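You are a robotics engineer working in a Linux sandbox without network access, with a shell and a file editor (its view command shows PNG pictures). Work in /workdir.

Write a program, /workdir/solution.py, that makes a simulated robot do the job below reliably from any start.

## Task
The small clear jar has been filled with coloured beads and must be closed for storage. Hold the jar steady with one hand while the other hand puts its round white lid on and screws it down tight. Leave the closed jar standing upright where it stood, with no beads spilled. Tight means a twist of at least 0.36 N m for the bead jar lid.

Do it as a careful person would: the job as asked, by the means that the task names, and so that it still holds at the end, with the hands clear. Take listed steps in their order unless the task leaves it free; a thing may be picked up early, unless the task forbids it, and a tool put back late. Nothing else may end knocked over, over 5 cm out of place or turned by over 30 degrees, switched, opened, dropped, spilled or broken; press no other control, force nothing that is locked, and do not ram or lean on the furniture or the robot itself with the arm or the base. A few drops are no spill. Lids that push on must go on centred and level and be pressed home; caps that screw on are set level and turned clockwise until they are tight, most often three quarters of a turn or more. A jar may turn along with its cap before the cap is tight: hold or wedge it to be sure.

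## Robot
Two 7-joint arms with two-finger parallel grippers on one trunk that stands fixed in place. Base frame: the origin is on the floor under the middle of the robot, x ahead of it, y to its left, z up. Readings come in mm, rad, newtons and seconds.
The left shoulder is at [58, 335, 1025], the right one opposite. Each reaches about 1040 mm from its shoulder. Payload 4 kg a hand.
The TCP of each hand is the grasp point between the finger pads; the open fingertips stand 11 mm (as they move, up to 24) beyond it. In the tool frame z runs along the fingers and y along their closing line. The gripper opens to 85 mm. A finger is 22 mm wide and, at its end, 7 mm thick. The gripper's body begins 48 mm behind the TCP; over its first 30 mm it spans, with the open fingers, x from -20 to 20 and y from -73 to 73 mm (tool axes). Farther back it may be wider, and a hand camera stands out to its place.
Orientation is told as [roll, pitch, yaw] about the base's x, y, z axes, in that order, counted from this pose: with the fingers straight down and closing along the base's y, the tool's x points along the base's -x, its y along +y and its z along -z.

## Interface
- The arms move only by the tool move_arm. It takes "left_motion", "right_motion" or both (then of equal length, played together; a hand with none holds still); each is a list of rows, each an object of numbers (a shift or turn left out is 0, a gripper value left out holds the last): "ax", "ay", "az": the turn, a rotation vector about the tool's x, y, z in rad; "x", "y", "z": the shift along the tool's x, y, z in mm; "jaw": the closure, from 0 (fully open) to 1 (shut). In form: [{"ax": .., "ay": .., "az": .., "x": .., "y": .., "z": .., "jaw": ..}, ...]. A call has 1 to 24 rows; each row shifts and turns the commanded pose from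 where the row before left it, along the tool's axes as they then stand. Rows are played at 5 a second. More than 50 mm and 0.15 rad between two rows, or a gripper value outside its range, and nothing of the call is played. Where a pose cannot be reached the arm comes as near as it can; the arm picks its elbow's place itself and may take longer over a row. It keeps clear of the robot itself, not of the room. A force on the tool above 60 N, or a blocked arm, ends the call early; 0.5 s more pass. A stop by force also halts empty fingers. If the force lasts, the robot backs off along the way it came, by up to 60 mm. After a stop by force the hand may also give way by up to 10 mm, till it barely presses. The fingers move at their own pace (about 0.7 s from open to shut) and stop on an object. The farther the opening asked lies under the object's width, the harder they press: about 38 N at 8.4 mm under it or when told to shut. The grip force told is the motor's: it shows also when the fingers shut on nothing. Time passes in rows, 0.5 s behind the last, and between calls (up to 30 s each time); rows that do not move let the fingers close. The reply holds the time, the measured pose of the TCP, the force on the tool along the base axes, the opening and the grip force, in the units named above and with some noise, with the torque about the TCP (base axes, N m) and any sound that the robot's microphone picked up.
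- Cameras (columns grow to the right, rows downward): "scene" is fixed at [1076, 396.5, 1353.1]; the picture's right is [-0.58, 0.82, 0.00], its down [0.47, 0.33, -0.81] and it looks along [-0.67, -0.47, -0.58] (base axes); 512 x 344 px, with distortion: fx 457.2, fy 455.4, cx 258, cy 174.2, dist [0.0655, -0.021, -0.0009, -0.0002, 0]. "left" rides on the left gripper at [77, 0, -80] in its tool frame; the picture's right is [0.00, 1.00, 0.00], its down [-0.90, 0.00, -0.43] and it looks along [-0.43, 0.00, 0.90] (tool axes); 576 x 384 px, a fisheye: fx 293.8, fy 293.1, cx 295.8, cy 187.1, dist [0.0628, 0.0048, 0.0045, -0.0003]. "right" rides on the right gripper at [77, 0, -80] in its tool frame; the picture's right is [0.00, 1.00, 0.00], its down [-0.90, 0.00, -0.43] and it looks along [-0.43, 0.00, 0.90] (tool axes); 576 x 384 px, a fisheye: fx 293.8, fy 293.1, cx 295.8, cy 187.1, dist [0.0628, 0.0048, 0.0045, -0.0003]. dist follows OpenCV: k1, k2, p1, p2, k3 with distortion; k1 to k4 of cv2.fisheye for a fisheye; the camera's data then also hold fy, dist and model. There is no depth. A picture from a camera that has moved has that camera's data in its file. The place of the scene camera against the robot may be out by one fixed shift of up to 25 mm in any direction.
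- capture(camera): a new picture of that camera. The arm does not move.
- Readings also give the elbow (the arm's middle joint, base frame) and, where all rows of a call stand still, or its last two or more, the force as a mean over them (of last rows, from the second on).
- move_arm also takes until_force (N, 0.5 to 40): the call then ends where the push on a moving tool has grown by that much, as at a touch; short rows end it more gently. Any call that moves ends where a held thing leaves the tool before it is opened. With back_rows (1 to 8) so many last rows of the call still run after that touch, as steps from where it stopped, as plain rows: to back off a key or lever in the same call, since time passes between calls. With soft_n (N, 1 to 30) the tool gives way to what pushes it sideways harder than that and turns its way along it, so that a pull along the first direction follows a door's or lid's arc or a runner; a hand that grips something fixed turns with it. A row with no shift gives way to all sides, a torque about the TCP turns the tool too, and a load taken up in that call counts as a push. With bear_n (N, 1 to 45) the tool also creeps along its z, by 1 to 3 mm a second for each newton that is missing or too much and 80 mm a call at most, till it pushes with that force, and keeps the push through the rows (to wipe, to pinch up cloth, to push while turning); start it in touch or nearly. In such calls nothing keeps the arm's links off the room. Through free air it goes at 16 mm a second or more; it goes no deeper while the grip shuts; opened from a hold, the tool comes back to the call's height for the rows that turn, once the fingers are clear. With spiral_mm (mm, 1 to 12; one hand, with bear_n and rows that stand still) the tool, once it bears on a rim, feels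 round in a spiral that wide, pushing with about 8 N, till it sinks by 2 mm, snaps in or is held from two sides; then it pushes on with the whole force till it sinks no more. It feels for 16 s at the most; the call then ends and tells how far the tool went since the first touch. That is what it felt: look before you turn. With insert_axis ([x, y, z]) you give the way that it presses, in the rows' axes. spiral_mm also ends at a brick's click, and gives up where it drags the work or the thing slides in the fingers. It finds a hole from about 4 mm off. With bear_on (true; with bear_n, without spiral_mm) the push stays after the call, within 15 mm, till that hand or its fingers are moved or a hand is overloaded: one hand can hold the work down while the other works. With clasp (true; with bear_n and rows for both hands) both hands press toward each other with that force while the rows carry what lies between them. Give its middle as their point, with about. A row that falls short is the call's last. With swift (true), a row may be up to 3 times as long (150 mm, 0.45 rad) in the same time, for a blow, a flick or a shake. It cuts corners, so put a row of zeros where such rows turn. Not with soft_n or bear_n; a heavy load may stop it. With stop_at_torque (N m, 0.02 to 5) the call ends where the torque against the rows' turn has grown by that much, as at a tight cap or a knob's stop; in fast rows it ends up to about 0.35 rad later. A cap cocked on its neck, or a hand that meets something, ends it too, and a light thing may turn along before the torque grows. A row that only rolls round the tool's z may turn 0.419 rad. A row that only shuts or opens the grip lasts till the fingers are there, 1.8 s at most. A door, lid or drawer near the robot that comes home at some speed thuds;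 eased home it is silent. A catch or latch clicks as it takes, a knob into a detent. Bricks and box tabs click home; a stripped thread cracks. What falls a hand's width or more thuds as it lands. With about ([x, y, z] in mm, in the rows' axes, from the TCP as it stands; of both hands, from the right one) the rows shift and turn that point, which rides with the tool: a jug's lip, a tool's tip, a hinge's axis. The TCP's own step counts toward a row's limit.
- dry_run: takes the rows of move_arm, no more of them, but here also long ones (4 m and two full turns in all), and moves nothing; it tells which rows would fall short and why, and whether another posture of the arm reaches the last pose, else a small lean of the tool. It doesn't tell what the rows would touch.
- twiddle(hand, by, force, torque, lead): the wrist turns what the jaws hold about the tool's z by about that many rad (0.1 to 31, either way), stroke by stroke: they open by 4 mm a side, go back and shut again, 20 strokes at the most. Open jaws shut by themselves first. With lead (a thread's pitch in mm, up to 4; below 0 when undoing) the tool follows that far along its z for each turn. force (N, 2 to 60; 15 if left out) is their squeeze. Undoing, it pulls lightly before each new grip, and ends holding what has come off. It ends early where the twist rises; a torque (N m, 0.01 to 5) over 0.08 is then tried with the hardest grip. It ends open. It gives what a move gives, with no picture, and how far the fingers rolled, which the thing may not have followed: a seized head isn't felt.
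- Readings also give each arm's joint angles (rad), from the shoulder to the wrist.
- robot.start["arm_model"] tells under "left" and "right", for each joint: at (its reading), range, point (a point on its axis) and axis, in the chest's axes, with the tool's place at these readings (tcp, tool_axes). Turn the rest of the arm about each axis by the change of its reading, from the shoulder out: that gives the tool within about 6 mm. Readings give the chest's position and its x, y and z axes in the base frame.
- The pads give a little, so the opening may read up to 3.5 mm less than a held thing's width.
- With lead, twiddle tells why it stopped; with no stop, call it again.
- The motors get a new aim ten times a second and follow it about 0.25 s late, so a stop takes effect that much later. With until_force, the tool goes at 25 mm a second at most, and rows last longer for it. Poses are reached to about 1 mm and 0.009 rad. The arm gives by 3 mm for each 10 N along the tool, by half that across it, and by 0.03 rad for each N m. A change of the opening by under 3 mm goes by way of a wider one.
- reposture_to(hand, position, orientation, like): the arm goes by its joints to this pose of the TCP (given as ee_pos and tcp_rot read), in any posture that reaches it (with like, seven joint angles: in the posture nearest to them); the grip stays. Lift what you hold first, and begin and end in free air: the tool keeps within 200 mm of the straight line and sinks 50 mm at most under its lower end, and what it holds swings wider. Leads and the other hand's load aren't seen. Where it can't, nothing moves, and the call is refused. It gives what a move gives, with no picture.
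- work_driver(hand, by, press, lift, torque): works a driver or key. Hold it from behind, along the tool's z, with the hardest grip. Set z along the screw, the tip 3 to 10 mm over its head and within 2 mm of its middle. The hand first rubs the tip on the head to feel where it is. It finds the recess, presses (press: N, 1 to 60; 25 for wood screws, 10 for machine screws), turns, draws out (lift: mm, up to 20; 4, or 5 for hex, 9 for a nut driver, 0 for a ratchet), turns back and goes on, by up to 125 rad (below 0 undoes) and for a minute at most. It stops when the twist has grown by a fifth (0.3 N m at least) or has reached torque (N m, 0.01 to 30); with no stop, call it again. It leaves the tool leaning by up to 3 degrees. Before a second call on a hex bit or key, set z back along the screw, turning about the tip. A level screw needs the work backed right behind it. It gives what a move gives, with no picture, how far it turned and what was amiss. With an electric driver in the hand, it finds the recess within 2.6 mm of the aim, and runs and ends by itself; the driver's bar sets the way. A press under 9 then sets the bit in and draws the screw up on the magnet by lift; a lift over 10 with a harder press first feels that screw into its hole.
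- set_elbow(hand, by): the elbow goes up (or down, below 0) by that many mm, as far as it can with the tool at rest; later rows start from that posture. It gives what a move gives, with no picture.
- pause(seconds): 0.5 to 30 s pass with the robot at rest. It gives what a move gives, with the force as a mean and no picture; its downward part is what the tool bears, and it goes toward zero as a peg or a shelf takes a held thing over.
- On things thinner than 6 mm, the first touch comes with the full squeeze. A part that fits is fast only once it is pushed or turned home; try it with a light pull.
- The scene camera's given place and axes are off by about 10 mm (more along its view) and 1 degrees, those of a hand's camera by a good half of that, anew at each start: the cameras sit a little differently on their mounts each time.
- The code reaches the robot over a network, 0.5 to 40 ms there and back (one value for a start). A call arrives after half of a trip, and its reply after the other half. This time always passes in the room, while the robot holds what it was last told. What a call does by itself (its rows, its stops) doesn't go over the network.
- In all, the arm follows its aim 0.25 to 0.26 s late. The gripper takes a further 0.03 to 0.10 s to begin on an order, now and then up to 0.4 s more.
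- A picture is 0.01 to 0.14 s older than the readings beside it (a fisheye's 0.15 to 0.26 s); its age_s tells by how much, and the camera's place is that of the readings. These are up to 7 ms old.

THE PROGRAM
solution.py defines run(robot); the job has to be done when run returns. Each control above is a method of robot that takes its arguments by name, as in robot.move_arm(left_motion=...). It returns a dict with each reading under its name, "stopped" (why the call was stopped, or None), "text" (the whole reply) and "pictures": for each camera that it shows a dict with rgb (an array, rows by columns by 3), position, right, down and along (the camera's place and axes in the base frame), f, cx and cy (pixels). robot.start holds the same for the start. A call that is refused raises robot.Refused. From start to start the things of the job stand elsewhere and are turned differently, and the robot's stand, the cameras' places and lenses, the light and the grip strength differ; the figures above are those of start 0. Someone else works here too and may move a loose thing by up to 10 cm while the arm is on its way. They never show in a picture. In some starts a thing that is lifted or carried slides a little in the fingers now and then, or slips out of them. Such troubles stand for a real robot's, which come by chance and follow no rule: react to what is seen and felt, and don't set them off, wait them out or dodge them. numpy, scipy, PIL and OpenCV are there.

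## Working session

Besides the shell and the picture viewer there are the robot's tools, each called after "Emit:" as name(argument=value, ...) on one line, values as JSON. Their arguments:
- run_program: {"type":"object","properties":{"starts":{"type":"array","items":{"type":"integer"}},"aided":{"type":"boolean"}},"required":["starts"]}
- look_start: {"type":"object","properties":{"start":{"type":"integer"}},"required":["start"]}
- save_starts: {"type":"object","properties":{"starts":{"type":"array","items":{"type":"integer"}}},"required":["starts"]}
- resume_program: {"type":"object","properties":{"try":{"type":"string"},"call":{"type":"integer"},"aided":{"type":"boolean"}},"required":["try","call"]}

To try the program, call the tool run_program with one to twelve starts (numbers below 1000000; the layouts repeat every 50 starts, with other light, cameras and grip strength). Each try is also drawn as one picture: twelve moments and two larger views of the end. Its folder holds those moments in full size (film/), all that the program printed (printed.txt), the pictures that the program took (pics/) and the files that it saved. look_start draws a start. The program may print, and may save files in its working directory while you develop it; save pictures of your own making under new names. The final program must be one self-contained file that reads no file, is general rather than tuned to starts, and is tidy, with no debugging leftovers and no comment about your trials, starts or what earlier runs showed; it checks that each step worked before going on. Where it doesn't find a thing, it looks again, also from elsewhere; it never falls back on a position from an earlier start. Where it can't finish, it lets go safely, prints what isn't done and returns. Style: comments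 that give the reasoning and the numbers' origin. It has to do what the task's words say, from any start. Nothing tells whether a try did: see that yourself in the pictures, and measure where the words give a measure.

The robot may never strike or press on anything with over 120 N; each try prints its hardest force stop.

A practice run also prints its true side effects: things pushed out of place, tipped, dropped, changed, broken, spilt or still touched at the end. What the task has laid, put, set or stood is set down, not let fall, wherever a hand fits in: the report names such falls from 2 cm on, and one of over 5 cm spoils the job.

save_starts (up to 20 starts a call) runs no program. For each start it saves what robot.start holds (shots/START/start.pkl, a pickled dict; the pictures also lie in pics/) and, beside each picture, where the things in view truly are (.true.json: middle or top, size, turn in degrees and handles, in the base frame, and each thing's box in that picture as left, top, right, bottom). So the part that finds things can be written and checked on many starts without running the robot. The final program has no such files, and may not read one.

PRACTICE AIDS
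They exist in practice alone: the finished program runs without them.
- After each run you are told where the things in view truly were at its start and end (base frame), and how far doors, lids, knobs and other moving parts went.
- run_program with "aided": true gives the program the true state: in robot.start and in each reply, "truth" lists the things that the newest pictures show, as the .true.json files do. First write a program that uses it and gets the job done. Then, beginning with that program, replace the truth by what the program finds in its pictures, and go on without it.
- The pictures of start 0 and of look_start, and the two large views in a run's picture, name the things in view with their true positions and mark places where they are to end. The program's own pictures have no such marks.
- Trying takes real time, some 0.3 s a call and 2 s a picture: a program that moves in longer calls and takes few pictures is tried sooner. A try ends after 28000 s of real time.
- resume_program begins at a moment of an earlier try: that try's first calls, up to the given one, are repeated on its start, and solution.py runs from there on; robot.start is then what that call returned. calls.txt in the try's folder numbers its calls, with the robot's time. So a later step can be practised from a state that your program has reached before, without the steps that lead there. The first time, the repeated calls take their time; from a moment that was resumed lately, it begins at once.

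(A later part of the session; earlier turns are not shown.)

Emit:
run_program(starts=[7,9,10,11,12,13,14,15,16,17,18,19], aided=true)

```text
start 7: the program ran to its end; ended at 225 s after 158 calls; force stops 0; side effects: none; picture: runs/014_start7/film.png
truly, at the start (base frame, mm): bead jar middle [892.0, -122.0, 828.0], turned -24.0 degrees
truly, at the end (base frame, mm): bead jar middle [891.0, -123.0, 828.0], turned -29.0 degrees; bead jar lid middle [891.0, -123.0, 854.0], turned 24.0 degrees
truly, parts that move: stamping press lid turns from 0 (shut) to 181 (open) degrees: 181 at the start, 181 to 181 on the way, 181 at the end
The lid is tight: 0.60 N m after 268 degrees.
Done: the closed jar stands in its place.
calls 158 t 224.6

start 9: the program ran to its end; ended at 230 s after 155 calls; force stops 0; side effects: none; picture: runs/014_start9/film.png
truly, at the start (base frame, mm): bead jar middle [889.0, -139.0, 828.0], turned -119.0 degrees
truly, at the end (base frame, mm): bead jar middle [892.0, -137.0, 828.0], turned -118.0 degrees; bead jar lid middle [892.0, -137.0, 854.0], turned 27.0 degrees
truly, parts that move: stamping press lid turns from 0 (shut) to 181 (open) degrees: 181 at the start, 181 to 181 on the way, 181 at the end
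The lid is tight: 0.60 N m after 266 degrees.
Done: the closed jar stands in its place.
calls 155 t 229.6

start 10: the program ran to its end; ended at 233 s after 162 calls; force stops 0; side effects: none; picture: runs/014_start10/film.png
truly, at the start (base frame, mm): bead jar middle [922.0, 149.0, 828.0], turned 150.0 degrees; bead jar lid middle [870.0, -140.0, 805.0], turned -90.0 degrees
truly, at the end (base frame, mm): bead jar middle [923.0, 149.0, 828.0], turned 150.0 degrees; bead jar lid middle [923.0, 149.0, 854.0], turned 27.0 degrees
truly, parts that move: stamping press lid turns from 0 (shut) to 181 (open) degrees: 181 at the start, 181 to 181 on the way, 181 at the end
The lid is tight: 0.59 N m after 265 degrees.
Done: the closed jar stands in its place.
calls 162 t 233.3

start 11: the program ran to its end; ended at 136 s after 100 calls; force stops 0; side effects: none; picture: runs/014_start11/film.png
truly, at the start (base frame, mm): bead jar middle [744.0, -168.0, 828.0], turned 136.0 degrees; bead jar lid middle [770.0, -90.0, 805.0], turned -90.0 degrees
truly, at the end (base frame, mm): bead jar middle [744.0, -168.0, 828.0], turned 136.0 degrees; bead jar lid middle [770.0, -90.0, 805.0], turned -90.0 degrees; grey ink pad lid middle [929.0, -122.0, 820.0], turned 2.0 degrees; grey ink pad middle [929.0, -122.0, 814.0], turned 2.0 degrees
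truly, parts that move: stamping press lid turns from 0 (shut) to 181 (open) degrees: 181 at the start, 181 to 181 on the way, 181 at the end
Setback: there is no spot on the desk where both hands can work on the jar
Setback: there is no spot on the desk where both hands can work on the jar
Setback: there is no spot on the desk where both hands can work on the jar
Setback: there is no spot on the desk where both hands can work on the jar
Setback: there is no spot on the desk where both hands can work on the jar
Setback: there is no spot on the desk where both hands can work on the jar
Setback: there is no spot on the desk where both hands can work on the jar
Setback: there is no spot on the desk where both hands can work on the jar
Not done: the lid is not screwed on tight.
calls 100 t 135.6

start 12: the program ran to its end; ended at 169 s after 122 calls; force stops 0; side effects: none; picture: runs/014_start12/film.png
truly, at the start (base frame, mm): bead jar middle [682.0, 92.0, 828.0], turned -84.0 degrees; bead jar lid middle [770.0, -90.0, 805.0], turned -90.0 degrees
truly, at the end (base frame, mm): bead jar middle [683.0, 95.0, 828.0], turned -95.0 degrees; bead jar lid middle [683.0, 95.0, 854.0], turned 21.0 degrees; grey ink pad lid middle [929.0, -122.0, 820.0], turned 2.0 degrees; grey ink pad middle [929.0, -122.0, 814.0], turned 2.0 degrees
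truly, parts that move: stamping press lid turns from 0 (shut) to 181 (open) degrees: 181 at the start, 181 to 181 on the way, 181 at the end
The lid is tight: 0.58 N m after 279 degrees.
Done: the closed jar stands in its place.
calls 122 t 169.1

start 13: the program ran to its end; ended at 319 s after 240 calls; force stops 0; side effects: none; picture: runs/014_start13/film.png
truly, at the start (base frame, mm): bead jar middle [798.0, -119.0, 828.0], turned -86.0 degrees
truly, at the end (base frame, mm): bead jar middle [797.0, -121.0, 828.0], turned 72.0 degrees; bead jar lid middle [797.0, -121.0, 854.0], turned 148.0 degrees
truly, parts that move: stamping press lid turns from 0 (shut) to 181 (open) degrees: 181 at the start, 181 to 181 on the way, 181 at the end
The lid is tight: 0.57 N m after 518 degrees.
Done: the closed jar stands in its place.
calls 240 t 318.5

start 14: the program ran to its end; ended at 226 s after 159 calls; force stops 0; side effects: none; picture: runs/014_start14/film.png
truly, at the start (base frame, mm): bead jar middle [849.0, 76.0, 828.0], turned -156.0 degrees
truly, at the end (base frame, mm): bead jar middle [850.0, 77.0, 828.0], turned -157.0 degrees; bead jar lid middle [850.0, 77.0, 854.0], turned 26.0 degrees
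truly, parts that move: stamping press lid turns from 0 (shut) to 181 (open) degrees: 181 at the start, 181 to 181 on the way, 181 at the end
The lid is tight: 0.57 N m after 267 degrees.
Done: the closed jar stands in its place.
calls 159 t 225.6

start 15: the program ran to its end; ended at 231 s after 164 calls; force stops 0; side effects: none; picture: runs/014_start15/film.png
truly, at the start (base frame, mm): bead jar middle [870.0, 44.0, 828.0], turned -71.0 degrees
truly, at the end (base frame, mm): bead jar middle [871.0, 45.0, 828.0], turned -80.0 degrees; bead jar lid middle [871.0, 45.0, 854.0], turned 19.0 degrees
truly, parts that move: stamping press lid turns from 0 (shut) to 181 (open) degrees: 181 at the start, 181 to 181 on the way, 181 at the end
The lid is tight: 0.58 N m after 272 degrees.
Done: the closed jar stands in its place.
calls 164 t 230.5

start 16: the program ran to its end; ended at 458 s after 364 calls; force stops 0; side effects: none; picture: runs/014_start16/film.png
truly, at the start (base frame, mm): bead jar middle [792.0, 135.0, 828.0], turned -104.0 degrees; bead jar lid middle [770.0, -40.0, 805.0], turned -90.0 degrees
truly, at the end (base frame, mm): bead jar middle [791.0, 135.0, 828.0], turned -107.0 degrees; bead jar lid middle [791.0, 135.0, 854.0], turned 10.0 degrees; cleaning cloth middle [805.0, -674.0, 803.0], its own corners [[696.0, -577.0, 803.0], [705.0, -772.0, 803.0], [901.0, -764.0, 806.0], [893.0, -570.0, 803.0]], 100% lying open
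truly, parts that move: stamping press lid turns from 0 (shut) to 181 (open) degrees: 181 at the start, 181 to 181 on the way, 181 at the end
Setback: the lid does not drop over the neck
Setback: a move was stopped: stopped in row 6 (right hand): the held thing left the tool; the commanded pose is now the measured one
The lid is tight: 0.56 N m after 304 degrees.
Done: the closed jar stands in its place.
calls 364 t 458.1

start 17: the program ran to its end; ended at 326 s after 248 calls; force stops 0; side effects: none; picture: runs/014_start17/film.png
truly, at the start (base frame, mm): bead jar middle [858.0, 208.0, 828.0], turned 37.0 degrees; bead jar lid middle [820.0, -140.0, 805.0], turned -90.0 degrees
truly, at the end (base frame, mm): bead jar middle [859.0, 206.0, 828.0], turned 121.0 degrees; bead jar lid middle [859.0, 206.0, 854.0], turned 110.0 degrees
truly, parts that move: stamping press lid turns from 0 (shut) to 181 (open) degrees: 181 at the start, 181 to 181 on the way, 181 at the end
The lid is tight: 0.58 N m after 554 degrees.
Done: the closed jar stands in its place.
calls 248 t 325.7

start 18: the program ran to its end; ended at 233 s after 161 calls; force stops 0; side effects: none; picture: runs/014_start18/film.png
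truly, at the start (base frame, mm): bead jar middle [893.0, 142.0, 828.0], turned 137.0 degrees
truly, at the end (base frame, mm): bead jar middle [894.0, 141.0, 828.0], turned 124.0 degrees; bead jar lid middle [894.0, 141.0, 854.0], turned 16.0 degrees
truly, parts that move: stamping press lid turns from 0 (shut) to 181 (open) degrees: 181 at the start, 181 to 181 on the way, 181 at the end
The lid is tight: 0.58 N m after 276 degrees.
Done: the closed jar stands in its place.
calls 161 t 233.5

start 19: the program ran to its end; ended at 941 s after 781 calls; force stops 0; side effects: none; picture: runs/014_start19/film.png
truly, at the start (base frame, mm): bead jar middle [899.0, 218.0, 828.0], turned -4.0 degrees
truly, at the end (base frame, mm): bead jar middle [899.0, 218.0, 828.0], turned -6.0 degrees; bead jar lid middle [899.0, 218.0, 854.0], turned 30.0 degrees
truly, parts that move: stamping press lid turns from 0 (shut) to 181 (open) degrees: 181 at the start, 181 to 181 on the way, 181 at the end
Setback: a move was stopped: stopped in row 10 (right hand): the held thing left the tool; the commanded pose is now the measured one
Setback: the right hand does not reach its pose
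Setback: the lid does not drop over the neck
Setback: the lid does not drop over the neck
The lid is tight: 0.59 N m after 269 degrees.
Done: the closed jar stands in its place.
calls 781 t 941.1
```

```bash
cd /workdir && for s in 7 9 10 12 13 14 15 17 18; do echo == $s; cat runs/014_start$s/x.txt; done; sed -n '/hold_jar/,$p' runs/014_start13/trace.txt | cut -c1-170 | grep -v "fit " | head -150
```

```text
== 7
inhand [-0.45 -0.05  1.49] [ 0.17  0.72 -1.36]
inhand [-0.65  0.03  1.54] [ 0.22  0.59 -1.55]
== 9
inhand [-0.57 -0.1   1.13] [ 0.06  0.4  -1.21]
inhand [-0.61  0.02  1.3 ] [ 0.21  0.44 -1.36]
== 10
inhand [-0.71 -0.09  1.4 ] [ 0.1   0.49 -1.5 ]
inhand [-0.73 -0.1   1.35] [ 0.07  0.44 -1.47]
inhand [-0.68 -0.13  1.32] [ 0.05  0.48 -1.41]
== 12
inhand [-0.08 -0.2   0.61] [-0.23  0.36 -0.49]
inhand [-0.14 -0.2   0.64] [-0.23  0.34 -0.55]
== 13
inhand [-0.59 -0.03  1.31] [ 0.11  0.49 -1.35]
inhand [-0.78 -0.06  1.49] [ 0.07  0.5  -1.61]
inhand [-0.7  -0.24  1.35] [-0.11  0.5  -1.46]
inhand [-0.7  -0.08  1.4 ] [-0.    0.53 -1.47]
== 14
inhand [-0.75 -0.07  1.49] [ 0.14  0.51 -1.58]
inhand [-0.69 -0.07  1.51] [ 0.16  0.56 -1.55]
inhand [-0.72  0.02  1.5 ] [ 0.23  0.5  -1.57]
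== 15
inhand [-0.62  0.09  1.54] [ 0.33  0.57 -1.53]
inhand [-0.59  0.12  1.48] [ 0.36  0.54 -1.46]
inhand [-0.7   0.14  1.51] [ 0.35  0.48 -1.56]
== 17
inhand [-0.72  0.15  1.8 ] [ 0.43  0.65 -1.78]
inhand [-0.94  0.21  1.89] [ 0.45  0.54 -2.  ]
== 18
inhand [-0.57 -0.27  1.28] [-0.05  0.58 -1.3 ]
inhand [-0.68 -0.24  1.2 ] [-0.09  0.43 -1.33]
inhand [-0.58 -0.22  1.24] [-0.03  0.52 -1.29]
   >> hold_jar [array([765.83,  37.67, 799.15]), np.float64(-80.0), np.float64(74.0)] -> [760.75  43.49 799.15] 0.2s
51 t 86.2 r 2 p [640.8, -361.5, 1059.7] F [0.1, -0.3, -0.9] T [0.05, 0.03, -0.01] w 62.4 0.0 j [ 0.7  0.9  2.2 -2.2]  
52 t 89.1 r 12 p [865.0, -47.6, 903.9] F [0.3, 0.8, 0.4] T [-0.02, 0.01, 0.03] w 62.4 0.0 j [ 0.3  0.5  1.9 -1.9]  
53 shot right jar[759.0, 42.0, 828.0] y-86.0 t0 lid[870.0, -40.0, 805.0] y-90.0 t0
   >> see ['lid'] -> (np.float32(1.4285715), array([871.13, -39.19, 799.15])) 0.1s
54 t 90.1 r 2 p [866.2, -45.2, 888.8] F [0.1, -0.1, -0.7] T [0.01, -0.04, 0.0] w 62.4 0.2 j [ 0.3  0.5  1.9 -1.9]  
55 t 93.7 r 15 p [866.4, -45.4, 822.6] F [0.7, 0.4, -0.1] T [0.02, 0.01, 0.0] w 61.8 0.0 j [ 0.3  0.4  1.8 -1.8]  
56 t 95.3 r 2 p [866.2, -45.1, 823.5] F [-0.2, 0.1, 0.4] T [-0.03, -0.01, 0.02] w 49.1 19.3 j [ 0.3  0.4  1.8 -1.8]  
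57 shot right jar[759.0, 42.0, 828.0] y-86.0 t0 lid[870.0, -40.0, 806.0] y-90.0 t0
58 t 97.1 r 6 p [867.6, -44.1, 889.9] F [-0.1, -0.7, 0.9] T [0.0, -0.01, -0.02] w 49.1 20.0 j [ 0.3  0.5  1.9 -1.9]  
59 t 99.0 r 7 p [758.7, 36.6, 890.2] F [0.7, 0.1, 0.2] T [0.02, 0.01, 0.03] w 49.1 19.9 j [ 0.4  0.4  1.9 -1.5]  
60 shot left jar[759.0, 42.0, 828.0] y-85.0 t0 lid[760.0, 43.0, 872.0] y-66.0 t0
61 shot right jar[759.0, 42.0, 828.0] y-85.0 t0 lid[760.0, 43.0, 872.0] y-66.0 t0
   >> see_lid_near [array([760.75,  43.49, 876.15]), array([0., 0., 1.])] -> (array([761.59,  44.16, 875.46]), array([0.01, 0.02, 1.  ])) 0.1s
62 t 100.2 r 3 p [757.0, 36.0, 885.1] F [-0.5, -0.6, 0.0] T [0.01, 0.0, 0.01] w 49.1 19.6 j [ 0.4  0.4  1.9 -1.5]  
63 t 102.5 r 18 p [758.3, 36.1, 879.5] F [0.9, 0.5, 0.1] T [0.02, 0.02, 0.01] w 49.1 19.7 j [ 0.4  0.4  1.9 -1.5] stopped in row 9 (right hand): TOUCH 
64 shot left jar[759.0, 42.0, 828.0] y-85.0 t0 lid[760.0, 42.0, 862.0] y-66.0 t0
65 shot right jar[759.0, 42.0, 828.0] y-85.0 t0 lid[760.0, 42.0, 862.0] y-66.0 t0
   >> see_lid_near [array([761.21,  43.66, 864.76]), array([0.01, 0.02, 1.  ])] -> (array([761.17,  43.66, 864.5 ]), array([-0.01,  0.02,  1.  ])) 0.1s
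66 t 103.8 r 3 p [758.2, 36.1, 884.3] F [0.2, -0.9, -0.1] T [-0.03, 0.0, 0.0] w 49.1 20.0 j [ 0.4  0.4  1.9 -1.5]  
67 t 104.7 r 2 p [756.7, 36.3, 884.2] F [-0.1, 0.2, 0.5] T [0.0, 0.01, 0.01] w 49.1 20.1 j [ 0.4  0.4  1.9 -1.5]  
68 t 107.2 r 18 p [758.0, 36.3, 879.5] F [1.0, -0.5, 1.2] T [-0.02, 0.05, 0.02] w 49.1 19.2 j [ 0.4  0.4  1.9 -1.5] stopped in row 10 (right hand): TOUCH 
69 shot left jar[759.0, 42.0, 828.0] y-85.0 t0 lid[760.0, 42.0, 862.0] y-66.0 t0
70 shot right jar[759.0, 42.0, 828.0] y-85.0 t0 lid[760.0, 42.0, 862.0] y-66.0 t0
   >> see_lid_near [array([760.84,  43.87, 864.5 ]), array([-0.01,  0.02,  1.  ])] -> (array([760.66,  43.88, 864.66]), array([-0.04,  0.02,  1.  ])) 0.1s
71 t 108.5 r 3 p [757.1, 35.8, 885.3] F [0.1, 1.0, 0.1] T [-0.05, 0.0, -0.01] w 49.1 20.1 j [ 0.4  0.4  1.9 -1.5]  
72 t 109.4 r 2 p [759.0, 34.3, 885.8] F [0.0, 0.3, -0.3] T [0.0, -0.03, -0.02] w 49.1 19.7 j [ 0.4  0.4  1.9 -1.6]  
73 t 112.2 r 18 p [758.5, 34.4, 878.6] F [0.1, -0.1, 1.5] T [0.05, 0.02, -0.04] w 49.1 19.7 j [ 0.4  0.4  1.9 -1.6] stopped in row 11 (right hand): TOUCH 
74 shot left jar[759.0, 42.0, 828.0] y-85.0 t0 lid[759.0, 41.0, 861.0] y-66.0 t3
75 shot right jar[759.0, 42.0, 828.0] y-85.0 t0 lid[759.0, 41.0, 861.0] y-66.0 t3
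   >> see_lid_near [array([760.64,  42.39, 863.89]), array([-0.,  0.,  1.])] -> (array([760.8 ,  42.38, 863.85]), array([ 0.03, -0.01,  1.  ])) 0.1s
   >> seat_lid [array([760.75,  43.49, 799.15]), array([760.75,  43.49, 876.15])] -> [760.8   42.38 863.85] 0.4s
76 t 113.8 r 2 p [758.8, 33.2, 878.5] F [0.4, -0.8, 0.0] T [0.0, 0.02, 0.01] w 59.9 0.1 j [ 0.4  0.4  1.9 -1.6]  
77 t 114.7 r 2 p [758.4, 34.7, 877.7] F [-0.6, 0.0, -0.3] T [0.02, 0.0, -0.02] w 59.9 0.0 j [ 0.4  0.4  1.9 -1.5]  
78 t 116.4 r 2 p [758.4, 34.7, 877.7] F [-1.8, 0.8, 0.2] T [0.0, 0.02, 0.01] w 49.8 19.5 j [ 0.4  0.4  1.9 -1.5]  
79 t 117.5 r 3 p [757.4, 35.2, 877.5] F [-1.8, 0.2, 2.1] T [0.05, 0.05, 0.02] w 49.8 19.6 j [ 0.4  0.4  1.8 -1.5]  
      twist 0.01 0.03 [760.53  42.5  863.19] [2.7 0.9 0.2] [757.5  52.4 826.2]
80 t 118.6 r 3 p [756.7, 35.9, 877.7] F [-1.2, 0.2, 2.9] T [0.06, 0.06, 0.02] w 49.8 19.9 j [ 0.5  0.4  1.8 -1.6]  
      twist 0.01 -0.05 [760.26  42.53 862.82] [ 2.7  2.  -0.1] [757.4  52.6 826.2]
81 t 119.7 r 3 p [755.2, 36.4, 877.6] F [-1.2, -0.2, 2.6] T [0.01, 0.02, 0.0] w 49.8 19.7 j [ 0.6  0.4  1.7 -1.6]  
      twist -0.01 0.01 [760.08  42.56 862.57] [3.2 1.2 0.7] [757.4  52.5 826.2]
82 t 120.9 r 3 p [754.7, 37.6, 876.2] F [-1.4, -0.1, 2.9] T [-0.08, 0.05, 0.03] w 49.8 19.4 j [ 0.6  0.4  1.7 -1.7]  
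      twist 0.02 0.02 [759.9   42.53 862.27] [ 1.4  0.2 -0.2] [757.   51.7 826.2]
83 t 122.0 r 3 p [754.1, 38.2, 876.2] F [-1.2, 0.1, 3.9] T [-0.05, -0.01, 0.02] w 49.8 19.3 j [ 0.7  0.5  1.7 -1.8]  
      twist 0.01 0.01 [759.69  42.51 862.01] [ 1.1  0.3 -1. ] [756.9  51.4 826.1]
84 t 123.1 r 2 p [754.4, 38.2, 875.3] F [0.4, 0.4, 0.5] T [0.0, 0.03, -0.01] w 59.5 0.0 j [ 0.7  0.5  1.7 -1.8]  
85 t 125.0 r 7 p [757.5, 36.5, 876.2] F [0.1, -0.7, 0.5] T [-0.03, 0.0, 0.01] w 59.5 0.1 j [ 0.4  0.4  1.9 -1.5]  
86 t 126.3 r 2 p [757.2, 36.4, 876.2] F [0.0, -0.1, -0.2] T [-0.05, 0.14, 0.02] w 49.0 20.0 j [ 0.4  0.4  1.9 -1.5]  
87 t 127.5 r 3 p [756.6, 36.5, 876.3] F [-0.6, 0.7, -0.4] T [0.03, 0.07, 0.02] w 49.0 19.5 j [ 0.4  0.4  1.8 -1.5]  
      twist 0.01 -0.01 [759.69  42.5  862.69] [ 0.9 -1.2  0.2] [756.9  51.1 826.2]
88 t 128.6 r 3 p [755.7, 36.9, 875.9] F [-0.4, 0.3, 1.8] T [0.02, 0.04, 0.02] w 49.0 19.1 j [ 0.5  0.4  1.8 -1.6]  
      twist 0.02 -0.02 [759.6   42.6  861.94] [ 0.7 -0.2  0. ] [756.9  51.5 826.1]
89 t 129.7 r 3 p [754.8, 37.6, 876.0] F [-0.4, 0.8, 2.5] T [0.05, 0.04, 0.05] w 49.0 19.9 j [ 0.6  0.4  1.7 -1.6]  
      twist 0.04 -0.02 [759.54  42.65 861.52] [-0.6  0.6 -0.1] [756.8  51.5 826.1]
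90 t 130.8 r 3 p [754.4, 38.0, 876.0] F [0.5, 0.4, 2.1] T [0.02, 0.04, 0.06] w 49.0 20.1 j [ 0.6  0.4  1.7 -1.7]  
      twist 0.06 -0.08 [759.48  42.77 861.21] [-0.4  0.1 -0.1] [756.8  51.5 826.1]
91 t 132.0 r 3 p [753.9, 38.8, 875.9] F [0.2, 0.3, 3.2] T [0.05, 0.02, 0.02] w 49.0 19.8 j [ 0.7  0.5  1.7 -1.8]  
      twist 0.02 -0.06 [759.55  42.83 860.83] [ 0.6  0.7 -0.1] [756.8  51.6 826.1]
92 t 133.1 r 2 p [754.0, 38.9, 873.6] F [-0.2, -0.2, -0.9] T [0.0, -0.04, 0.0] w 58.8 0.1 j [ 0.7  0.5  1.7 -1.8]  
93 t 135.0 r 7 p [757.2, 36.3, 876.8] F [-0.7, 0.3, -0.4] T [0.02, -0.01, 0.0] w 58.8 0.0 j [ 0.4  0.4  1.9 -1.5]  
94 t 136.6 r 2 p [756.9, 36.3, 876.7] F [0.0, 0.1, -0.4] T [0.06, 0.0, -0.01] w 49.3 19.3 j [ 0.4  0.4  1.9 -1.5]  
95 t 137.9 r 3 p [756.1, 36.3, 876.6] F [0.4, -0.1, 1.7] T [-0.02, -0.01, 0.03] w 49.3 19.9 j [ 0.4  0.4  1.8 -1.5]  
      twist 0.03 -0.05 [759.55  42.84 862.22] [-0.1 -0.3  0.2] [756.7  51.6 826.1]
96 t 139.0 r 3 p [755.6, 36.8, 876.5] F [0.4, 0.2, 2.5] T [0.01, -0.02, 0.01] w 49.3 19.2 j [ 0.5  0.4  1.8 -1.6]  
      twist 0.01 -0.00 [759.61  42.83 861.78] [-0.7  0.3  0. ] [756.6  51.8 826. ]
97 t 140.2 r 3 p [755.2, 37.6, 876.3] F [-4.1, -1.4, 3.8] T [0.0, 0.03, 0.04] w 49.3 19.6 j [ 0.6  0.4  1.7 -1.6]  
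      twist 0.02 -0.07 [759.67  42.86 861.47] [ 2.5  0.9 -0.8] [756.9  52.1 826. ]
98 t 141.3 r 3 p [754.2, 38.1, 876.2] F [-0.2, -0.4, 2.8] T [0.0, 0.02, 0.05] w 49.3 19.9 j [ 0.6  0.4  1.7 -1.7]  
      twist 0.05 -0.02 [759.06  42.65 861.35] [0.9 1.3 0.8] [756.5  51.9 826. ]
99 t 142.4 r 3 p [753.6, 38.6, 876.1] F [-0.6, -0.1, 2.9] T [-0.02, 0.01, 0.07] w 49.3 19.9 j [ 0.7  0.5  1.7 -1.8]  
      twist 0.07 -0.05 [759.03  42.59 861.08] [0.7 0.4 0.5] [756.5  51.6 826. ]
100 t 143.5 r 2 p [753.1, 39.6, 873.9] F [0.5, 0.4, 0.1] T [0.02, 0.01, 0.0] w 59.1 0.0 j [ 0.7  0.5  1.7 -1.8]  
101 t 145.4 r 7 p [757.3, 36.3, 876.0] F [-0.3, -0.9, -0.6] T [0.02, 0.0, 0.01] w 59.1 0.2 j [ 0.4  0.4  1.9 -1.5]  
102 t 146.8 r 2 p [757.1, 36.2, 876.0] F [0.4, -1.1, -0.1] T [0.0, 0.0, -0.01] w 48.8 19.8 j [ 0.4  0.4  1.9 -1.5]  
103 t 147.9 r 3 p [756.2, 36.6, 875.8] F [-1.2, -0.9, 2.3] T [0.01, -0.09, 0.0] w 48.8 19.7 j [ 0.4  0.4  1.9 -1.5]  
      twist -0.00 0.00 [759.09  42.42 861.82] [0.2 2.  0.6] [756.5  51.8 826.1]
104 t 149.0 r 3 p [754.9, 36.4, 875.7] F [2.0, 0.0, 1.6] T [0.06, -0.11, 0.03] w 48.8 19.7 j [ 0.5  0.4  1.8 -1.6]  
      twist 0.04 -0.01 [758.91  42.29 861.47] [-2.9 -0.5  0.7] [756.2  51.3 826. ]
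105 t 150.1 r 3 p [754.6, 37.0, 875.5] F [1.0, 0.2, 4.2] T [0.01, 0.04, 0.05] w 48.8 19.3 j [ 0.6  0.4  1.7 -1.6]  
      twist 0.05 -0.06 [759.21  42.29 861.02] [-1.7 -0.3 -0.2] [756.5  51.4 825.9]
106 t 151.2 r 3 p [754.1, 37.7, 875.7] F [0.5, 0.3, 2.8] T [0.02, -0.14, 0.05] w 48.8 19.7 j [ 0.6  0.4  1.7 -1.7]  
      twist 0.05 -0.04 [759.36  42.32 860.96] [-0.8 -1.1 -0.9] [756.6  51.5 826. ]
107 t 152.5 r 3 p [753.6, 38.7, 875.2] F [0.3, -1.1, 3.8] T [-0.06, 0.01, -0.01] w 48.8 19.9 j [ 0.7  0.5  1.7 -1.8]  
      twist -0.00 -0.02 [759.43  42.36 860.7 ] [-0.2 -0.6  0.2] [756.6  51.8 825.9]
108 t 154.4 r 2 p [753.7, 38.5, 875.3] F [0.4, -0.5, 0.1] T [-0.02, 0.02, -0.02] w 58.7 0.0 j [ 0.7  0.5  1.7 -1.8]  
109 t 156.4 r 7 p [757.5, 36.1, 875.2] F [-0.9, 0.9, 0.0] T [0.01, -0.01, 0.0] w 58.7 0.2 j [ 0.4  0.4  1.9 -1.5]  
110 t 158.0 r 2 p [757.1, 36.2, 874.9] F [0.1, 0.2, 0.8] T [-0.02, 0.02, 0.01] w 49.0 19.2 j [ 0.4  0.4  1.9 -1.5]  
111 t 159.1 r 3 p [756.2, 36.3, 874.7] F [-0.3, 0.3, -0.3] T [0.09, 0.06, 0.0] w 49.0 19.4 j [ 0.4  0.4  1.9 -1.5]  
      twist -0.00 0.00 [759.45  42.39 861.51] [-0.3  0.  -0.1] [756.7  51.3 826.2]
112 t 160.2 r 3 p [755.4, 37.0, 874.4] F [0.9, 0.5, -0.5] T [-0.02, 0.03, 0.02] w 49.0 19.4 j [ 0.5  0.4  1.8 -1.5]  
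      twist 0.02 -0.03 [759.4   42.44 860.77] [-0.1 -0.2  0.1] [756.7  51.6 826. ]
113 t 161.4 r 3 p [754.7, 37.6, 874.4] F [-0.3, -0.6, 2.1] T [-0.01, -0.01, 0.0] w 49.0 19.3 j [ 0.5  0.4  1.7 -1.6]  
      twist 0.00 -0.00 [759.54  42.51 860.01] [1.2 0.4 0.1] [756.7  51.7 825.9]
114 t 162.5 r 3 p [754.0, 38.2, 874.1] F [-0.9, -0.7, 2.5] T [-0.02, 0.02, 0.03] w 49.0 19.3 j [ 0.6  0.4  1.7 -1.7]  
      twist 0.03 -0.02 [759.49  42.42 859.64] [-0.5  0.4 -0.5] [756.7  51.8 825.9]
115 t 163.6 r 3 p [753.1, 38.8, 874.1] F [1.7, 0.8, 3.9] T [0.05, -0.01, 0.03] w 49.0 19.8 j [ 0.7  0.5  1.7 -1.8]  
      twist 0.03 -0.10 [759.36  42.32 859.32] [-0.4  0.7 -0.2] [756.4  51.6 825.9]
116 t 164.7 r 2 p [752.5, 39.5, 872.1] F [-0.3, 0.3, 0.0] T [-0.02, -0.02, 0.0] w 59.4 0.0 j [ 0.7  0.5  1.7 -1.8]  
117 t 166.7 r 7 p [757.2, 36.5, 874.9] F [0.1, 0.4, 0.1] T [-0.01, 0.02, 0.02] w 59.4 0.0 j [ 0.4  0.4  1.9 -1.5]  
118 t 167.8 r 2 p [757.1, 36.4, 874.8] F [-0.1, 1.0, 0.2] T [-0.06, 0.01, -0.01] w 48.7 19.6 j [ 0.4  0.4  1.9 -1.5]  
119 t 168.9 r 3 p [756.2, 36.9, 874.5] F [0.0, 0.3, 2.5] T [0.03, 0.02, 0.05] w 48.7 19.3 j [ 0.4  0.4  1.9 -1.5]  
      twist 0.05 -0.05 [759.34  42.47 860.97] [ 0.4 -0.4  0.2] [756.7  51.6 825.9]
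120 t 170.0 r 3 p [755.5, 37.0, 874.2] F [0.6, 0.7, 2.4] T [0.06, -0.03, 0.0] w 48.7 19.7 j [ 0.5  0.4  1.8 -1.6]  
      twist 0.00 -0.06 [759.34  42.51 860.66] [0.  0.6 0.4] [756.6  51.5 825.9]
121 t 171.1 r 3 p [755.0, 37.4, 874.3] F [1.2, 0.5, 2.7] T [0.04, -0.02, 0.03] w 48.7 19.0 j [ 0.5  0.4  1.7 -1.6]  
      twist 0.03 -0.01 [759.43  42.62 860.33] [-0.6 -0.4 -0.1] [756.6  51.6 825.9]
122 t 172.3 r 3 p [754.3, 38.3, 874.2] F [1.0, -0.7, 1.6] T [-0.04, 0.04, 0.05] w 48.7 19.8 j [ 0.6  0.4  1.7 -1.7]  
      twist 0.06 -0.03 [759.61  42.69 860.05] [-0.2 -0.3 -0.4] [756.6  51.6 825.9]
123 t 173.4 r 3 p [753.8, 38.9, 874.1] F [0.8, -0.4, 3.0] T [0.01, -0.01, 0.04] w 48.7 19.5 j [ 0.7  0.4  1.7 -1.8]  
      twist 0.05 -0.04 [759.76  42.59 859.6 ] [-0.9 -0.1  0.4] [756.6  51.6 825.9]
124 t 174.5 r 2 p [753.5, 38.4, 873.2] F [0.9, 0.2, 1.0] T [-0.03, -0.01, -0.01] w 59.1 0.1 j [ 0.7  0.5  1.7 -1.8]  
125 t 176.4 r 7 p [757.3, 36.1, 874.8] F [0.5, -0.3, -0.3] T [-0.02, 0.01, -0.05] w 59.1 0.1 j [ 0.4  0.4  1.9 -1.5]  
126 t 178.1 r 2 p [756.9, 36.1, 874.7] F [0.5, 1.3, 0.7] T [-0.02, -0.03, -0.01] w 49.1 19.7 j [ 0.4  0.4  1.9 -1.5]  
127 t 179.2 r 3 p [756.4, 36.6, 874.6] F [-1.3, -1.1, 1.8] T [0.0, 0.02, 0.06] w 49.1 19.5 j [ 0.4  0.4  1.9 -1.5]  
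      twist 0.06 0.01 [759.84  42.78 860.6 ] [ 0.1  1.1 -0.4] [756.8  51.7 825.9]
128 t 181.1 r 3 p [755.2, 37.6, 874.4] F [1.0, -1.1, 0.4] T [-0.06, -0.05, -0.04] w 49.1 19.0 j [ 0.5  0.4  1.8 -1.6]  
      twist -0.03 0.04 [759.64  42.62 860.18] [-1.   1.2  0.3] [756.5  52.  825.9]
129 t 182.2 r 3 p [754.7, 38.5, 874.4] F [1.3, -2.3, 2.1] T [-0.06, -0.07, 0.01] w 49.1 19.9 j [ 0.5  0.4  1.8 -1.6]  
      twist 0.03 -0.01 [759.79  42.45 859.56] [-0.7  1.7 -0.7] [756.7  52.3 826.1]
130 t 183.3 r 3 p [754.0, 38.3, 874.4] F [-0.8, -0.5, 1.9] T [-0.02, 0.0, 0.04] w 49.1 19.1 j [ 0.6  0.4  1.7 -1.7]  
      twist 0.04 -0.06 [759.99  42.11 859.18] [-0.3  1.4  0.4] [756.7  51.9 826.1]
131 t 184.4 r 3 p [753.3, 39.1, 874.2] F [0.6, -1.7, 3.6] T [0.01, 0.02, 0.05] w 49.1 19.3 j [ 0.7  0.5  1.7 -1.8]  
      twist 0.06 -0.04 [759.87  42.03 858.78] [-0.4  1.  -0.2] [756.7  51.9 826. ]
132 t 186.3 r 2 p [753.7, 38.0, 872.1] F [0.0, 0.2, -0.1] T [0.02, -0.01, 0.0] w 58.6 0.1 j [ 0.7  0.4  1.7 -1.8]  
133 t 188.2 r 7 p [757.1, 35.8, 874.2] F [-0.3, 0.6, 0.4] T [0.05, 0.0, 0.03] w 58.6 0.2 j [ 0.4  0.4  1.9 -1.5]  
134 t 189.4 r 2 p [756.8, 35.7, 874.1] F [-0.2, -0.3, -0.7] T [0.0, 0.01, 0.02] w 49.2 19.3 j [ 0.4  0.4  1.9 -1.5]  
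135 t 190.5 r 3 p [755.8, 36.2, 874.0] F [-1.5, 0.5, 3.3] T [0.09, -0.03, 0.2] w 49.2 19.6 j [ 0.4  0.4  1.9 -1.5]  
      twist 0.19 -0.20 [759.84  41.99 860.06] [1.3 0.5 0. ] [756.9  51.9 826. ]
136 t 191.4 r 2 p [754.7, 36.5, 874.1] F [-0.8, -0.1, 4.1] T [0.02, 0.08, 0.36] w 49.2 19.6 j [ 0.5  0.4  1.8 -1.5]  
      twist 0.36 -0.34 [759.61  42.06 859.87] [0.6 0.5 0.1] [756.7  51.9 826. ]
137 t 192.3 r 2 p [754.2, 36.6, 874.0] F [0.3, 0.8, 2.3] T [0.04, 0.06, 0.4] w 49.2 20.0 j [ 0.5  0.4  1.8 -1.6]  
      twist 0.40 -0.43 [759.49  42.05 859.84] [0.9 0.1 0.6] [756.5  51.6 825.9]
138 t 193.2 r 2 p [754.1, 37.4, 873.6] F [-0.9, 0.3, 3.2] T [0.0, 0.05, 0.45] w 49.2 19.5 j [ 0.5  0.4  1.8 -1.6]  
      twist 0.44 -0.41 [759.54  42.17 859.55] [1.9 0.4 0.3] [756.8  51.6 825.9]
139 t 194.2 r 2 p [754.1, 37.9, 874.0] F [-1.2, 0.2, 3.4] T [0.04, 0.0, 0.38] w 49.2 19.7 j [ 0.5  0.4  1.7 -1.6]  
      twist 0.37 -0.40 [759.4   42.21 859.4 ] [ 1.5 -0.9 -0.1] [756.7  51.2 826. ]
140 t 195.1 r 2 p [753.0, 38.7, 873.8] F [-0.6, 0.4, 3.1] T [0.03, 0.01, 0.33] w 49.2 19.4 j [ 0.6  0.4  1.7 -1.6]  
      twist 0.33 -0.35 [759.22  42.24 859.28] [ 0.5 -1.1 -0.7] [756.7  51.3 826. ]
141 t 196.0 r 2 p [752.6, 39.1, 873.7] F [0.2, 0.8, 3.0] T [0.09, 0.08, 0.26] w 49.2 19.6 j [ 0.6  0.4  1.7 -1.7]  
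      twist 0.26 -0.23 [759.13  42.3  859.09] [ 0.4 -0.4 -0.2] [756.8  51.5 826.1]
142 t 196.9 r 2 p [752.7, 39.9, 874.1] F [-0.3, 1.5, 2.1] T [0.05, -0.02, 0.29] w 49.2 19.8 j [ 0.7  0.4  1.7 -1.8]  
      twist 0.28 -0.29 [759.16  42.42 858.87] [ 1.  -1.2  0.5] [756.8  51.5 826.3]
143 t 197.9 r 2 p [752.6, 40.1, 874.1] F [-1.6, 0.3, 3.2] T [0.01, 0.05, 0.38] w 49.2 20.4 j [ 0.7  0.4  1.7 -1.8]  
      twist 0.37 -0.35 [759.12  42.65 858.58] [ 1.3 -0.4 -0.1] [756.8  51.4 826.3]
144 t 199.0 r 2 p [753.0, 39.3, 871.8] F [-0.1, 0.2, 0.3] T [-0.01, 0.01, 0.01] w 59.2 0.1 j [ 0.7  0.4  1.7 -1.8]  
145 t 200.9 r 7 p [756.7, 36.2, 874.3] F [0.1, -0.4, -0.1] T [0.0, -0.01, 0.0] w 59.2 0.1 j [ 0.4  0.3  1.9 -1.5]  
146 t 202.2 r 2 p [756.0, 36.4, 874.3] F [-0.3, 0.2, 0.3] T [-0.01, 0.0, -0.05] w 48.3 18.8 j [ 0.4  0.3  1.9 -1.5]  
147 t 203.3 r 3 p [754.5, 38.5, 874.3] F [-1.8, 1.2, 1.8] T [0.06, -0.01, 0.46] w 48.3 19.6 j [ 0.4  0.4  1.9 -1.5]  
      twist 0.45 -0.43 [759.07  42.68 860.21] [3.  0.3 0.6] [756.9  51.4 826.3]
148 t 204.3 r 2 p [754.0, 39.4, 874.0] F [-1.6, 1.7, 2.5] T [-0.03, 0.0, 0.42] w 48.3 19.9 j [ 0.4  0.4  1.8 -1.5]  
```

```bash
cd /workdir && grep -h "twist" runs/014_start13/trace.txt | awk '{printf "%s/%s ", $2,$3}'; echo; echo; grep -h "twist" runs/014_start17/trace.txt | awk '{printf "%s/%s ", $2,$3}'; echo; for s in 7 9 10 11 12 13 14 15 16 17 18 19; do echo -n "$s: "; grep -E " w 4[5-9]" runs/014_start$s/trace.txt | sed -E 's/.* ([lr]) [0-9]+ p.* w ([0-9.]+) ([0-9.]+) .*/\1 \3/' | awk '{s[$1]+=$2;n[$1]++} END{for(k in s) printf "%s %.1f  ",k,s[k]/n[k]; print ""}'; done; cat runs/014_start16/x.txt | head -12;  sed -n '/hold_jar/,$p' runs/014_start16/trace.txt | cut -c1-170 | head -70
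```

```text
0.01/0.03 0.01/-0.05 -0.01/0.01 0.02/0.02 0.01/0.01 0.01/-0.01 0.02/-0.02 0.04/-0.02 0.06/-0.08 0.02/-0.06 0.03/-0.05 0.01/-0.00 0.02/-0.07 0.05/-0.02 0.07/-0.05 -0.00/0.00 0.04/-0.01 0.05/-0.06 0.05/-0.04 -0.00/-0.02 -0.00/0.00 0.02/-0.03 0.00/-0.00 0.03/-0.02 0.03/-0.10 0.05/-0.05 0.00/-0.06 0.03/-0.01 0.06/-0.03 0.05/-0.04 0.06/0.01 -0.03/0.04 0.03/-0.01 0.04/-0.06 0.06/-0.04 0.19/-0.20 0.36/-0.34 0.40/-0.43 0.44/-0.41 0.37/-0.40 0.33/-0.35 0.26/-0.23 0.28/-0.29 0.37/-0.35 0.45/-0.43 0.41/-0.44 0.41/-0.41 0.34/-0.32 0.26/-0.26 0.30/-0.32 0.51/-0.49 0.53/-0.54 0.50/-0.49 0.42/-0.41 0.42/-0.37 0.28/-0.29 0.24/-0.20 0.43/-0.48 0.55/-0.53 0.52/-0.46 0.39/-0.44 0.38/-0.41 0.33/-0.37 0.26/-0.26 0.19/-0.18 0.43/-0.44 0.45/-0.38 0.39/-0.38 0.39/-0.33 0.28/-0.24 0.20/-0.20 0.48/-0.45 0.57/-0.47 0.49/-0.48 0.41/-0.40 0.41/-0.39 0.27/-0.24 0.18/-0.18 0.46/-0.46 0.48/-0.47 0.47/-0.48 0.45/-0.42 0.38/-0.39 0.29/-0.28 0.19/-0.17 0.21/-0.20 0.32/-0.34 0.43/-0.42 0.39/-0.38 0.35/-0.37 0.26/-0.29 0.20/-0.18 0.51/-0.48 0.57/-0.58 

0.02/-0.04 0.04/-0.04 -0.00/-0.04 0.03/-0.05 0.01/0.03 0.02/-0.08 0.01/-0.02 0.02/-0.02 0.04/-0.06 -0.00/-0.02 0.03/-0.05 0.03/-0.05 0.04/-0.04 0.07/-0.03 0.07/-0.04 0.03/-0.02 0.01/0.00 0.04/-0.00 0.04/-0.03 0.01/-0.05 0.03/-0.00 0.01/-0.02 -0.00/-0.05 0.04/-0.03 0.03/-0.04 -0.02/-0.05 0.07/-0.00 0.05/-0.03 0.01/-0.01 0.05/-0.02 0.19/-0.15 0.37/-0.33 0.29/-0.27 0.20/-0.17 0.33/-0.38 0.51/-0.49 0.42/-0.40 0.45/-0.46 0.44/-0.41 0.36/-0.35 0.28/-0.28 0.12/-0.16 0.45/-0.44 0.49/-0.48 0.47/-0.50 0.43/-0.39 0.40/-0.37 0.33/-0.31 0.17/-0.22 0.40/-0.38 0.50/-0.41 0.44/-0.44 0.41/-0.39 0.37/-0.36 0.21/-0.25 0.24/-0.18 0.42/-0.37 0.43/-0.37 0.43/-0.39 0.34/-0.33 0.18/-0.24 0.31/-0.32 0.48/-0.49 0.52/-0.52 0.44/-0.41 0.38/-0.40 0.33/-0.29 0.12/-0.14 0.39/-0.40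 0.48/-0.49 0.46/-0.49 0.45/-0.38 0.40/-0.35 0.34/-0.32 0.18/-0.16 0.36/-0.36 0.47/-0.44 0.46/-0.38 0.32/-0.36 0.31/-0.30 0.16/-0.24 0.47/-0.39 0.55/-0.52 0.51/-0.51 0.39/-0.38 0.37/-0.35 0.36/-0.36 0.25/-0.22 0.25/-0.21 0.51/-0.52 0.54/-0.51 0.51/-0.43 0.46/-0.43 0.46/-0.38 0.32/-0.28 0.19/-0.19 0.30/-0.24 0.38/-0.39 0.42/-0.35 0.39/-0.30 0.25/-0.24 0.26/-0.25 0.51/-0.47 0.58/-0.57 
7: l 25.3  r 25.6  
9: l 36.5  r 36.5  
10: l 27.4  r 27.6  
11: 
12: l 22.5  r 22.7  
13: l 19.1  r 19.6  
14: l 28.7  r 28.7  
15: l 33.6  r 33.6  
16: l 32.4  r 32.6  
17: l 22.5  r 22.6  
18: l 20.3  r 20.7  
19: l 20.5  r 20.6  
inhand [-1.44  0.28  1.62] [ 0.32  0.03 -2.16]
inhand [-0.76  0.09  1.57] [ 0.28  0.29 -1.7 ]
inhand [-0.54  0.13  1.56] [ 0.39  0.61 -1.48]
inhand [-1.42 -0.02  1.18] [-0.07 -0.16 -1.84]
inhand [-0.85  0.04  1.62] [ 0.11  0.26 -1.81]
inhand [-1.29  0.29  1.07] [ 0.2  -0.28 -1.67]
inhand [-0.58  0.07  1.48] [ 0.29  0.32 -1.54]
inhand [-0.77  0.1   1.63] [ 0.33  0.54 -1.69]
inhand [-0.7   0.06  1.65] [ 0.32  0.62 -1.65]
inhand [-0.5   0.1   1.51] [ 0.38  0.64 -1.41]
inhand [-1.39  0.07  1.47] [ 0.11  0.04 -2.02]
inhand [-0.87  0.08  1.77] [ 0.22  0.31 -1.94]
   >> hold_jar [array([795.42, 131.99, 800.43]), np.float64(-80.0), np.float64(68.0)] -> [793.41 135.51 800.43] 0.2s
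35 t 56.5 r 2 p [640.2, -360.6, 1060.2] F [-0.1, 0.1, 0.7] T [-0.02, -0.01, -0.03] w 62.3 0.1 j [ 0.6  0.9  2.2 -2.2]  
36 t 59.2 r 11 p [765.4, -47.4, 904.9] F [0.6, -0.1, -0.7] T [0.0, 0.01, -0.02] w 62.3 0.0 j [ 0.4  0.4  1.8 -1.5]  
37 shot right jar[792.0, 135.0, 828.0] y-104.0 t0 lid[770.0, -40.0, 805.0] y-90.0 t0
      fit 1 [770.38 -38.51 811.43] [0. 0.] 0.88
   >> see ['lid'] -> (np.float32(1.4285715), array([770.38, -38.51, 800.43])) 0.1s
38 t 60.1 r 2 p [766.2, -46.4, 890.9] F [-0.4, 0.1, -0.4] T [0.04, -0.02, -0.01] w 62.3 0.0 j [ 0.4  0.4  1.8 -1.5]  
39 t 63.7 r 15 p [766.3, -45.0, 826.5] F [0.0, 0.8, -0.3] T [0.01, 0.01, -0.01] w 62.3 0.1 j [ 0.4  0.3  1.6 -1.3]  
40 t 65.3 r 2 p [766.2, -45.0, 826.7] F [1.1, 0.3, 0.6] T [-0.01, 0.01, 0.01] w 49.0 32.7 j [ 0.4  0.3  1.6 -1.3]  
41 shot right jar[792.0, 135.0, 828.0] y-104.0 t0 lid[770.0, -40.0, 806.0] y-90.0 t0
      fit 1 [771.18 -39.95 811.43] [0. 0.] 0.96
      fit 1 [771.48 -39.89 810.04] [0. 0.] 1.0
42 t 67.0 r 6 p [764.9, -44.4, 891.6] F [-0.1, -0.1, -0.2] T [0.03, 0.0, 0.02] w 49.0 33.4 j [ 0.4  0.4  1.8 -1.5]  
43 t 69.2 r 8 p [790.6, 128.5, 893.9] F [0.3, 0.0, -1.2] T [0.02, 0.05, 0.01] w 49.0 33.0 j [ 0.5  0.4  2.  -1.9]  
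44 shot left jar[792.0, 135.0, 828.0] y-104.0 t0 lid[793.0, 134.0, 873.0] y-72.0 t0
45 shot right jar[792.0, 135.0, 828.0] y-104.0 t0 lid[793.0, 134.0, 873.0] y-72.0 t0
      fit 2 [794.38 135.07 878.15] [3.45 0.89] 0.81
      fit 2 [794.56 134.89 874.56] [  1.44 -10.16] 0.83
      fit 1 [795.66 129.39 869.46] [-0.87 -7.31] 0.81
      fit 1 [794.37 135.02 875.07] [-0.87 -7.31] 0.97
   >> see_lid_near [array([793.41, 135.51, 877.43]), array([0., 0., 1.])] -> (array([794.11, 134.86, 876.46]), array([-0.02, -0.13,  0.99])) 0.1s
46 t 70.2 r 2 p [789.3, 131.5, 892.1] F [0.7, 1.4, -0.1] T [-0.09, 0.07, 0.0] w 49.0 32.4 j [ 0.5  0.5  2.1 -2.1]  
47 t 72.7 r 18 p [789.9, 131.2, 886.0] F [0.2, -0.2, 1.4] T [0.06, 0.02, 0.01] w 49.0 32.4 j [ 0.5  0.5  2.1 -2.1] stopped in row 10 (right hand): TOUCH 
48 shot left jar[792.0, 134.0, 828.0] y-104.0 t0 lid[792.0, 134.0, 864.0] y-72.0 t7
49 shot right jar[792.0, 134.0, 828.0] y-104.0 t0 lid[792.0, 134.0, 864.0] y-72.0 t7
      fit 2 [793.97 135.69 869.14] [7.58 8.69] 0.76
      fit 2 [793.09 134.78 866.27] [-2.55 -5.84] 0.76
      fit 1 [791.86 133.16 868.47] [1.09 7.03] 0.94
      fit 1 [793.36 135.8  866.89] [1.09 7.03] 1.0
   >> see_lid_near [array([793.13, 135.29, 867.84]), array([-0., -0.,  1.])] -> (array([793.12, 135.83, 868.29]), array([0.02, 0.12, 0.99])) 0.1s
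50 t 73.9 r 3 p [790.3, 129.8, 890.4] F [0.1, -1.4, -0.1] T [-0.03, -0.03, 0.02] w 49.0 32.8 j [ 0.5  0.5  2.1 -2.1]  
51 t 75.0 r 3 p [790.7, 125.6, 888.1] F [-0.6, -1.0, -0.8] T [0.03, -0.06, -0.01] w 49.0 32.8 j [ 0.5  0.4  2.  -1.9]  
52 t 77.6 r 18 p [790.4, 126.7, 882.7] F [0.1, -0.6, 0.8] T [0.05, 0.04, 0.0] w 49.0 32.8 j [ 0.5  0.4  2.  -1.9] stopped in row 10 (right hand): TOUCH 
53 shot left jar[792.0, 135.0, 828.0] y-104.0 t0 lid[793.0, 132.0, 862.0] y-72.0 t0
54 shot right jar[792.0, 135.0, 828.0] y-104.0 t0 lid[793.0, 132.0, 862.0] y-72.0 t0
      fit 2 [794.19 132.93 867.05] [3.53 1.47] 0.78
      fit 2 [793.97 132.72 863.73] [ -3.09 -10.28] 0.71
      fit 1 [793.04 130.23 865.64] [0.6  1.53] 0.88
      fit 1 [794.27 133.61 864.49] [0.6  1.53] 0.96
   >> see_lid_near [array([793.92, 133.35, 865.71]), array([0., 0., 1.])] -> (array([794.01, 133.47, 865.88]), array([0.01, 0.03, 1.  ])) 0.1s
55 t 78.8 r 3 p [790.3, 126.2, 887.9] F [0.0, -1.3, -0.4] T [0.02, -0.01, -0.03] w 49.0 33.4 j [ 0.5  0.4  2.  -1.9]  
56 t 79.8 r 2 p [790.4, 127.4, 888.2] F [-0.3, 0.3, -0.7] T [0.02, 0.03, -0.01] w 49.0 32.8 j [ 0.5  0.4  2.  -1.9]  
57 t 82.3 r 18 p [791.2, 128.7, 882.7] F [-0.4, 0.3, 1.5] T [0.04, -0.02, -0.02] w 49.0 32.3 j [ 0.5  0.4  2.  -1.9] stopped in row 10 (right hand): TOUCH 
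58 shot left jar[792.0, 135.0, 828.0] y-104.0 t0 lid[794.0, 134.0, 862.0] y-72.0 t0
59 shot right jar[792.0, 135.0, 828.0] y-104.0 t0 lid[794.0, 134.0, 862.0] y-72.0 t0
      fit 2 [795.24 135.   866.73] [4.57 1.29] 0.64
      fit 2 [794.8  134.73 863.34] [ -3.57 -11.84] 0.69
      fit 1 [796.81 129.12 856.53] [-5.06 -7.73] 0.81
      fit 1 [794.61 134.84 864.13] [-5.06 -7.73] 0.99
   >> see_lid_near [array([794.81, 135.47, 865.88]), array([0.01, 0.03, 1.  ])] -> (array([794.34, 134.7 , 865.52]), array([-0.09, -0.13,  0.99])) 0.1s
60 t 83.5 r 3 p [791.9, 127.5, 887.7] F [0.2, -0.2, 0.1] T [0.0, 0.03, 0.0] w 49.0 32.6 j [ 0.5  0.4  2.  -1.9]  
61 t 85.3 r 3 p [790.5, 131.8, 888.7] F [-0.3, -0.1, -0.5] T [0.01, -0.01, -0.02] w 49.0 33.1 j [ 0.4  0.8  1.9 -2.3]  
62 t 88.8 r 18 p [792.2, 132.3, 880.7] F [-0.2, 0.8, 2.1] T [0.06, -0.04, 0.0] w 49.0 32.6 j [ 0.4  1.1  1.6 -2.3] stopped in row 13 (right hand): TOUCH 
63 shot left jar[792.0, 135.0, 828.0] y-104.0 t0 lid[793.0, 135.0, 859.0] y-72.0 t9
64 shot right jar[792.0, 135.0, 828.0] y-104.0 t0 lid[793.0, 135.0, 859.0] y-72.0 t9
      fit 2 [795.24 136.52 863.6 ] [10.84  8.41] 0.69
      fit 2 [794.   135.81 861.09] [-1.39 -4.64] 0.67
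      fit 1 [793.2  134.34 863.01] [4.35 6.8 ] 0.9
      fit 1 [794.44 136.69 861.29] [4.35 6.8 ] 1.0
   >> see_lid_near [array([793.97, 136.09, 862.71]), array([-0., -0.,  1.])] -> (array([794.29, 136.73, 862.7 ]), array([0.08, 0.12, 0.99])) 0.1s
65 t 90.5 r 3 p [791.5, 131.8, 884.7] F [0.2, 0.5, 0.7] T [0.03, -0.03, -0.02] w 49.0 32.5 j [ 0.4  1.1  1.6 -2.3]  
66 t 91.9 r 3 p [788.1, 127.6, 889.4] F [0.0, -0.2, -0.3] T [0.01, 0.03, -0.01] w 49.0 32.8 j [ 0.6  1.   1.5 -1.9]  
67 t 94.3 r 18 p [787.9, 127.6, 883.1] F [-1.0, -0.5, 2.7] T [0.05, 0.0, -0.03] w 49.0 32.8 j [ 0.6  1.   1.5 -1.9] stopped in row 10 (right hand): TOUCH 
68 shot left jar[792.0, 135.0, 828.0] y-104.0 t0 lid[790.0, 133.0, 862.0] y-72.0 t1
69 shot right jar[792.0, 135.0, 828.0] y-104.0 t0 lid[790.0, 133.0, 862.0] y-72.0 t1
      fit 2 [791.87 133.91 866.84] [5.23 3.01] 0.69
      fit 2 [791.49 133.45 863.45] [ -0.7  -11.45] 0.79
      fit 1 [791.44 129.69 859.19] [-0.25 -8.61] 0.81
      fit 1 [791.44 133.42 864.6 ] [-0.25 -8.61] 1.0
   >> see_lid_near [array([791.22, 134.04, 865.91]), array([0., 0., 1.])] -> (array([791.19, 133.3 , 866.  ]), array([-0.  , -0.15,  0.99])) 0.1s
```

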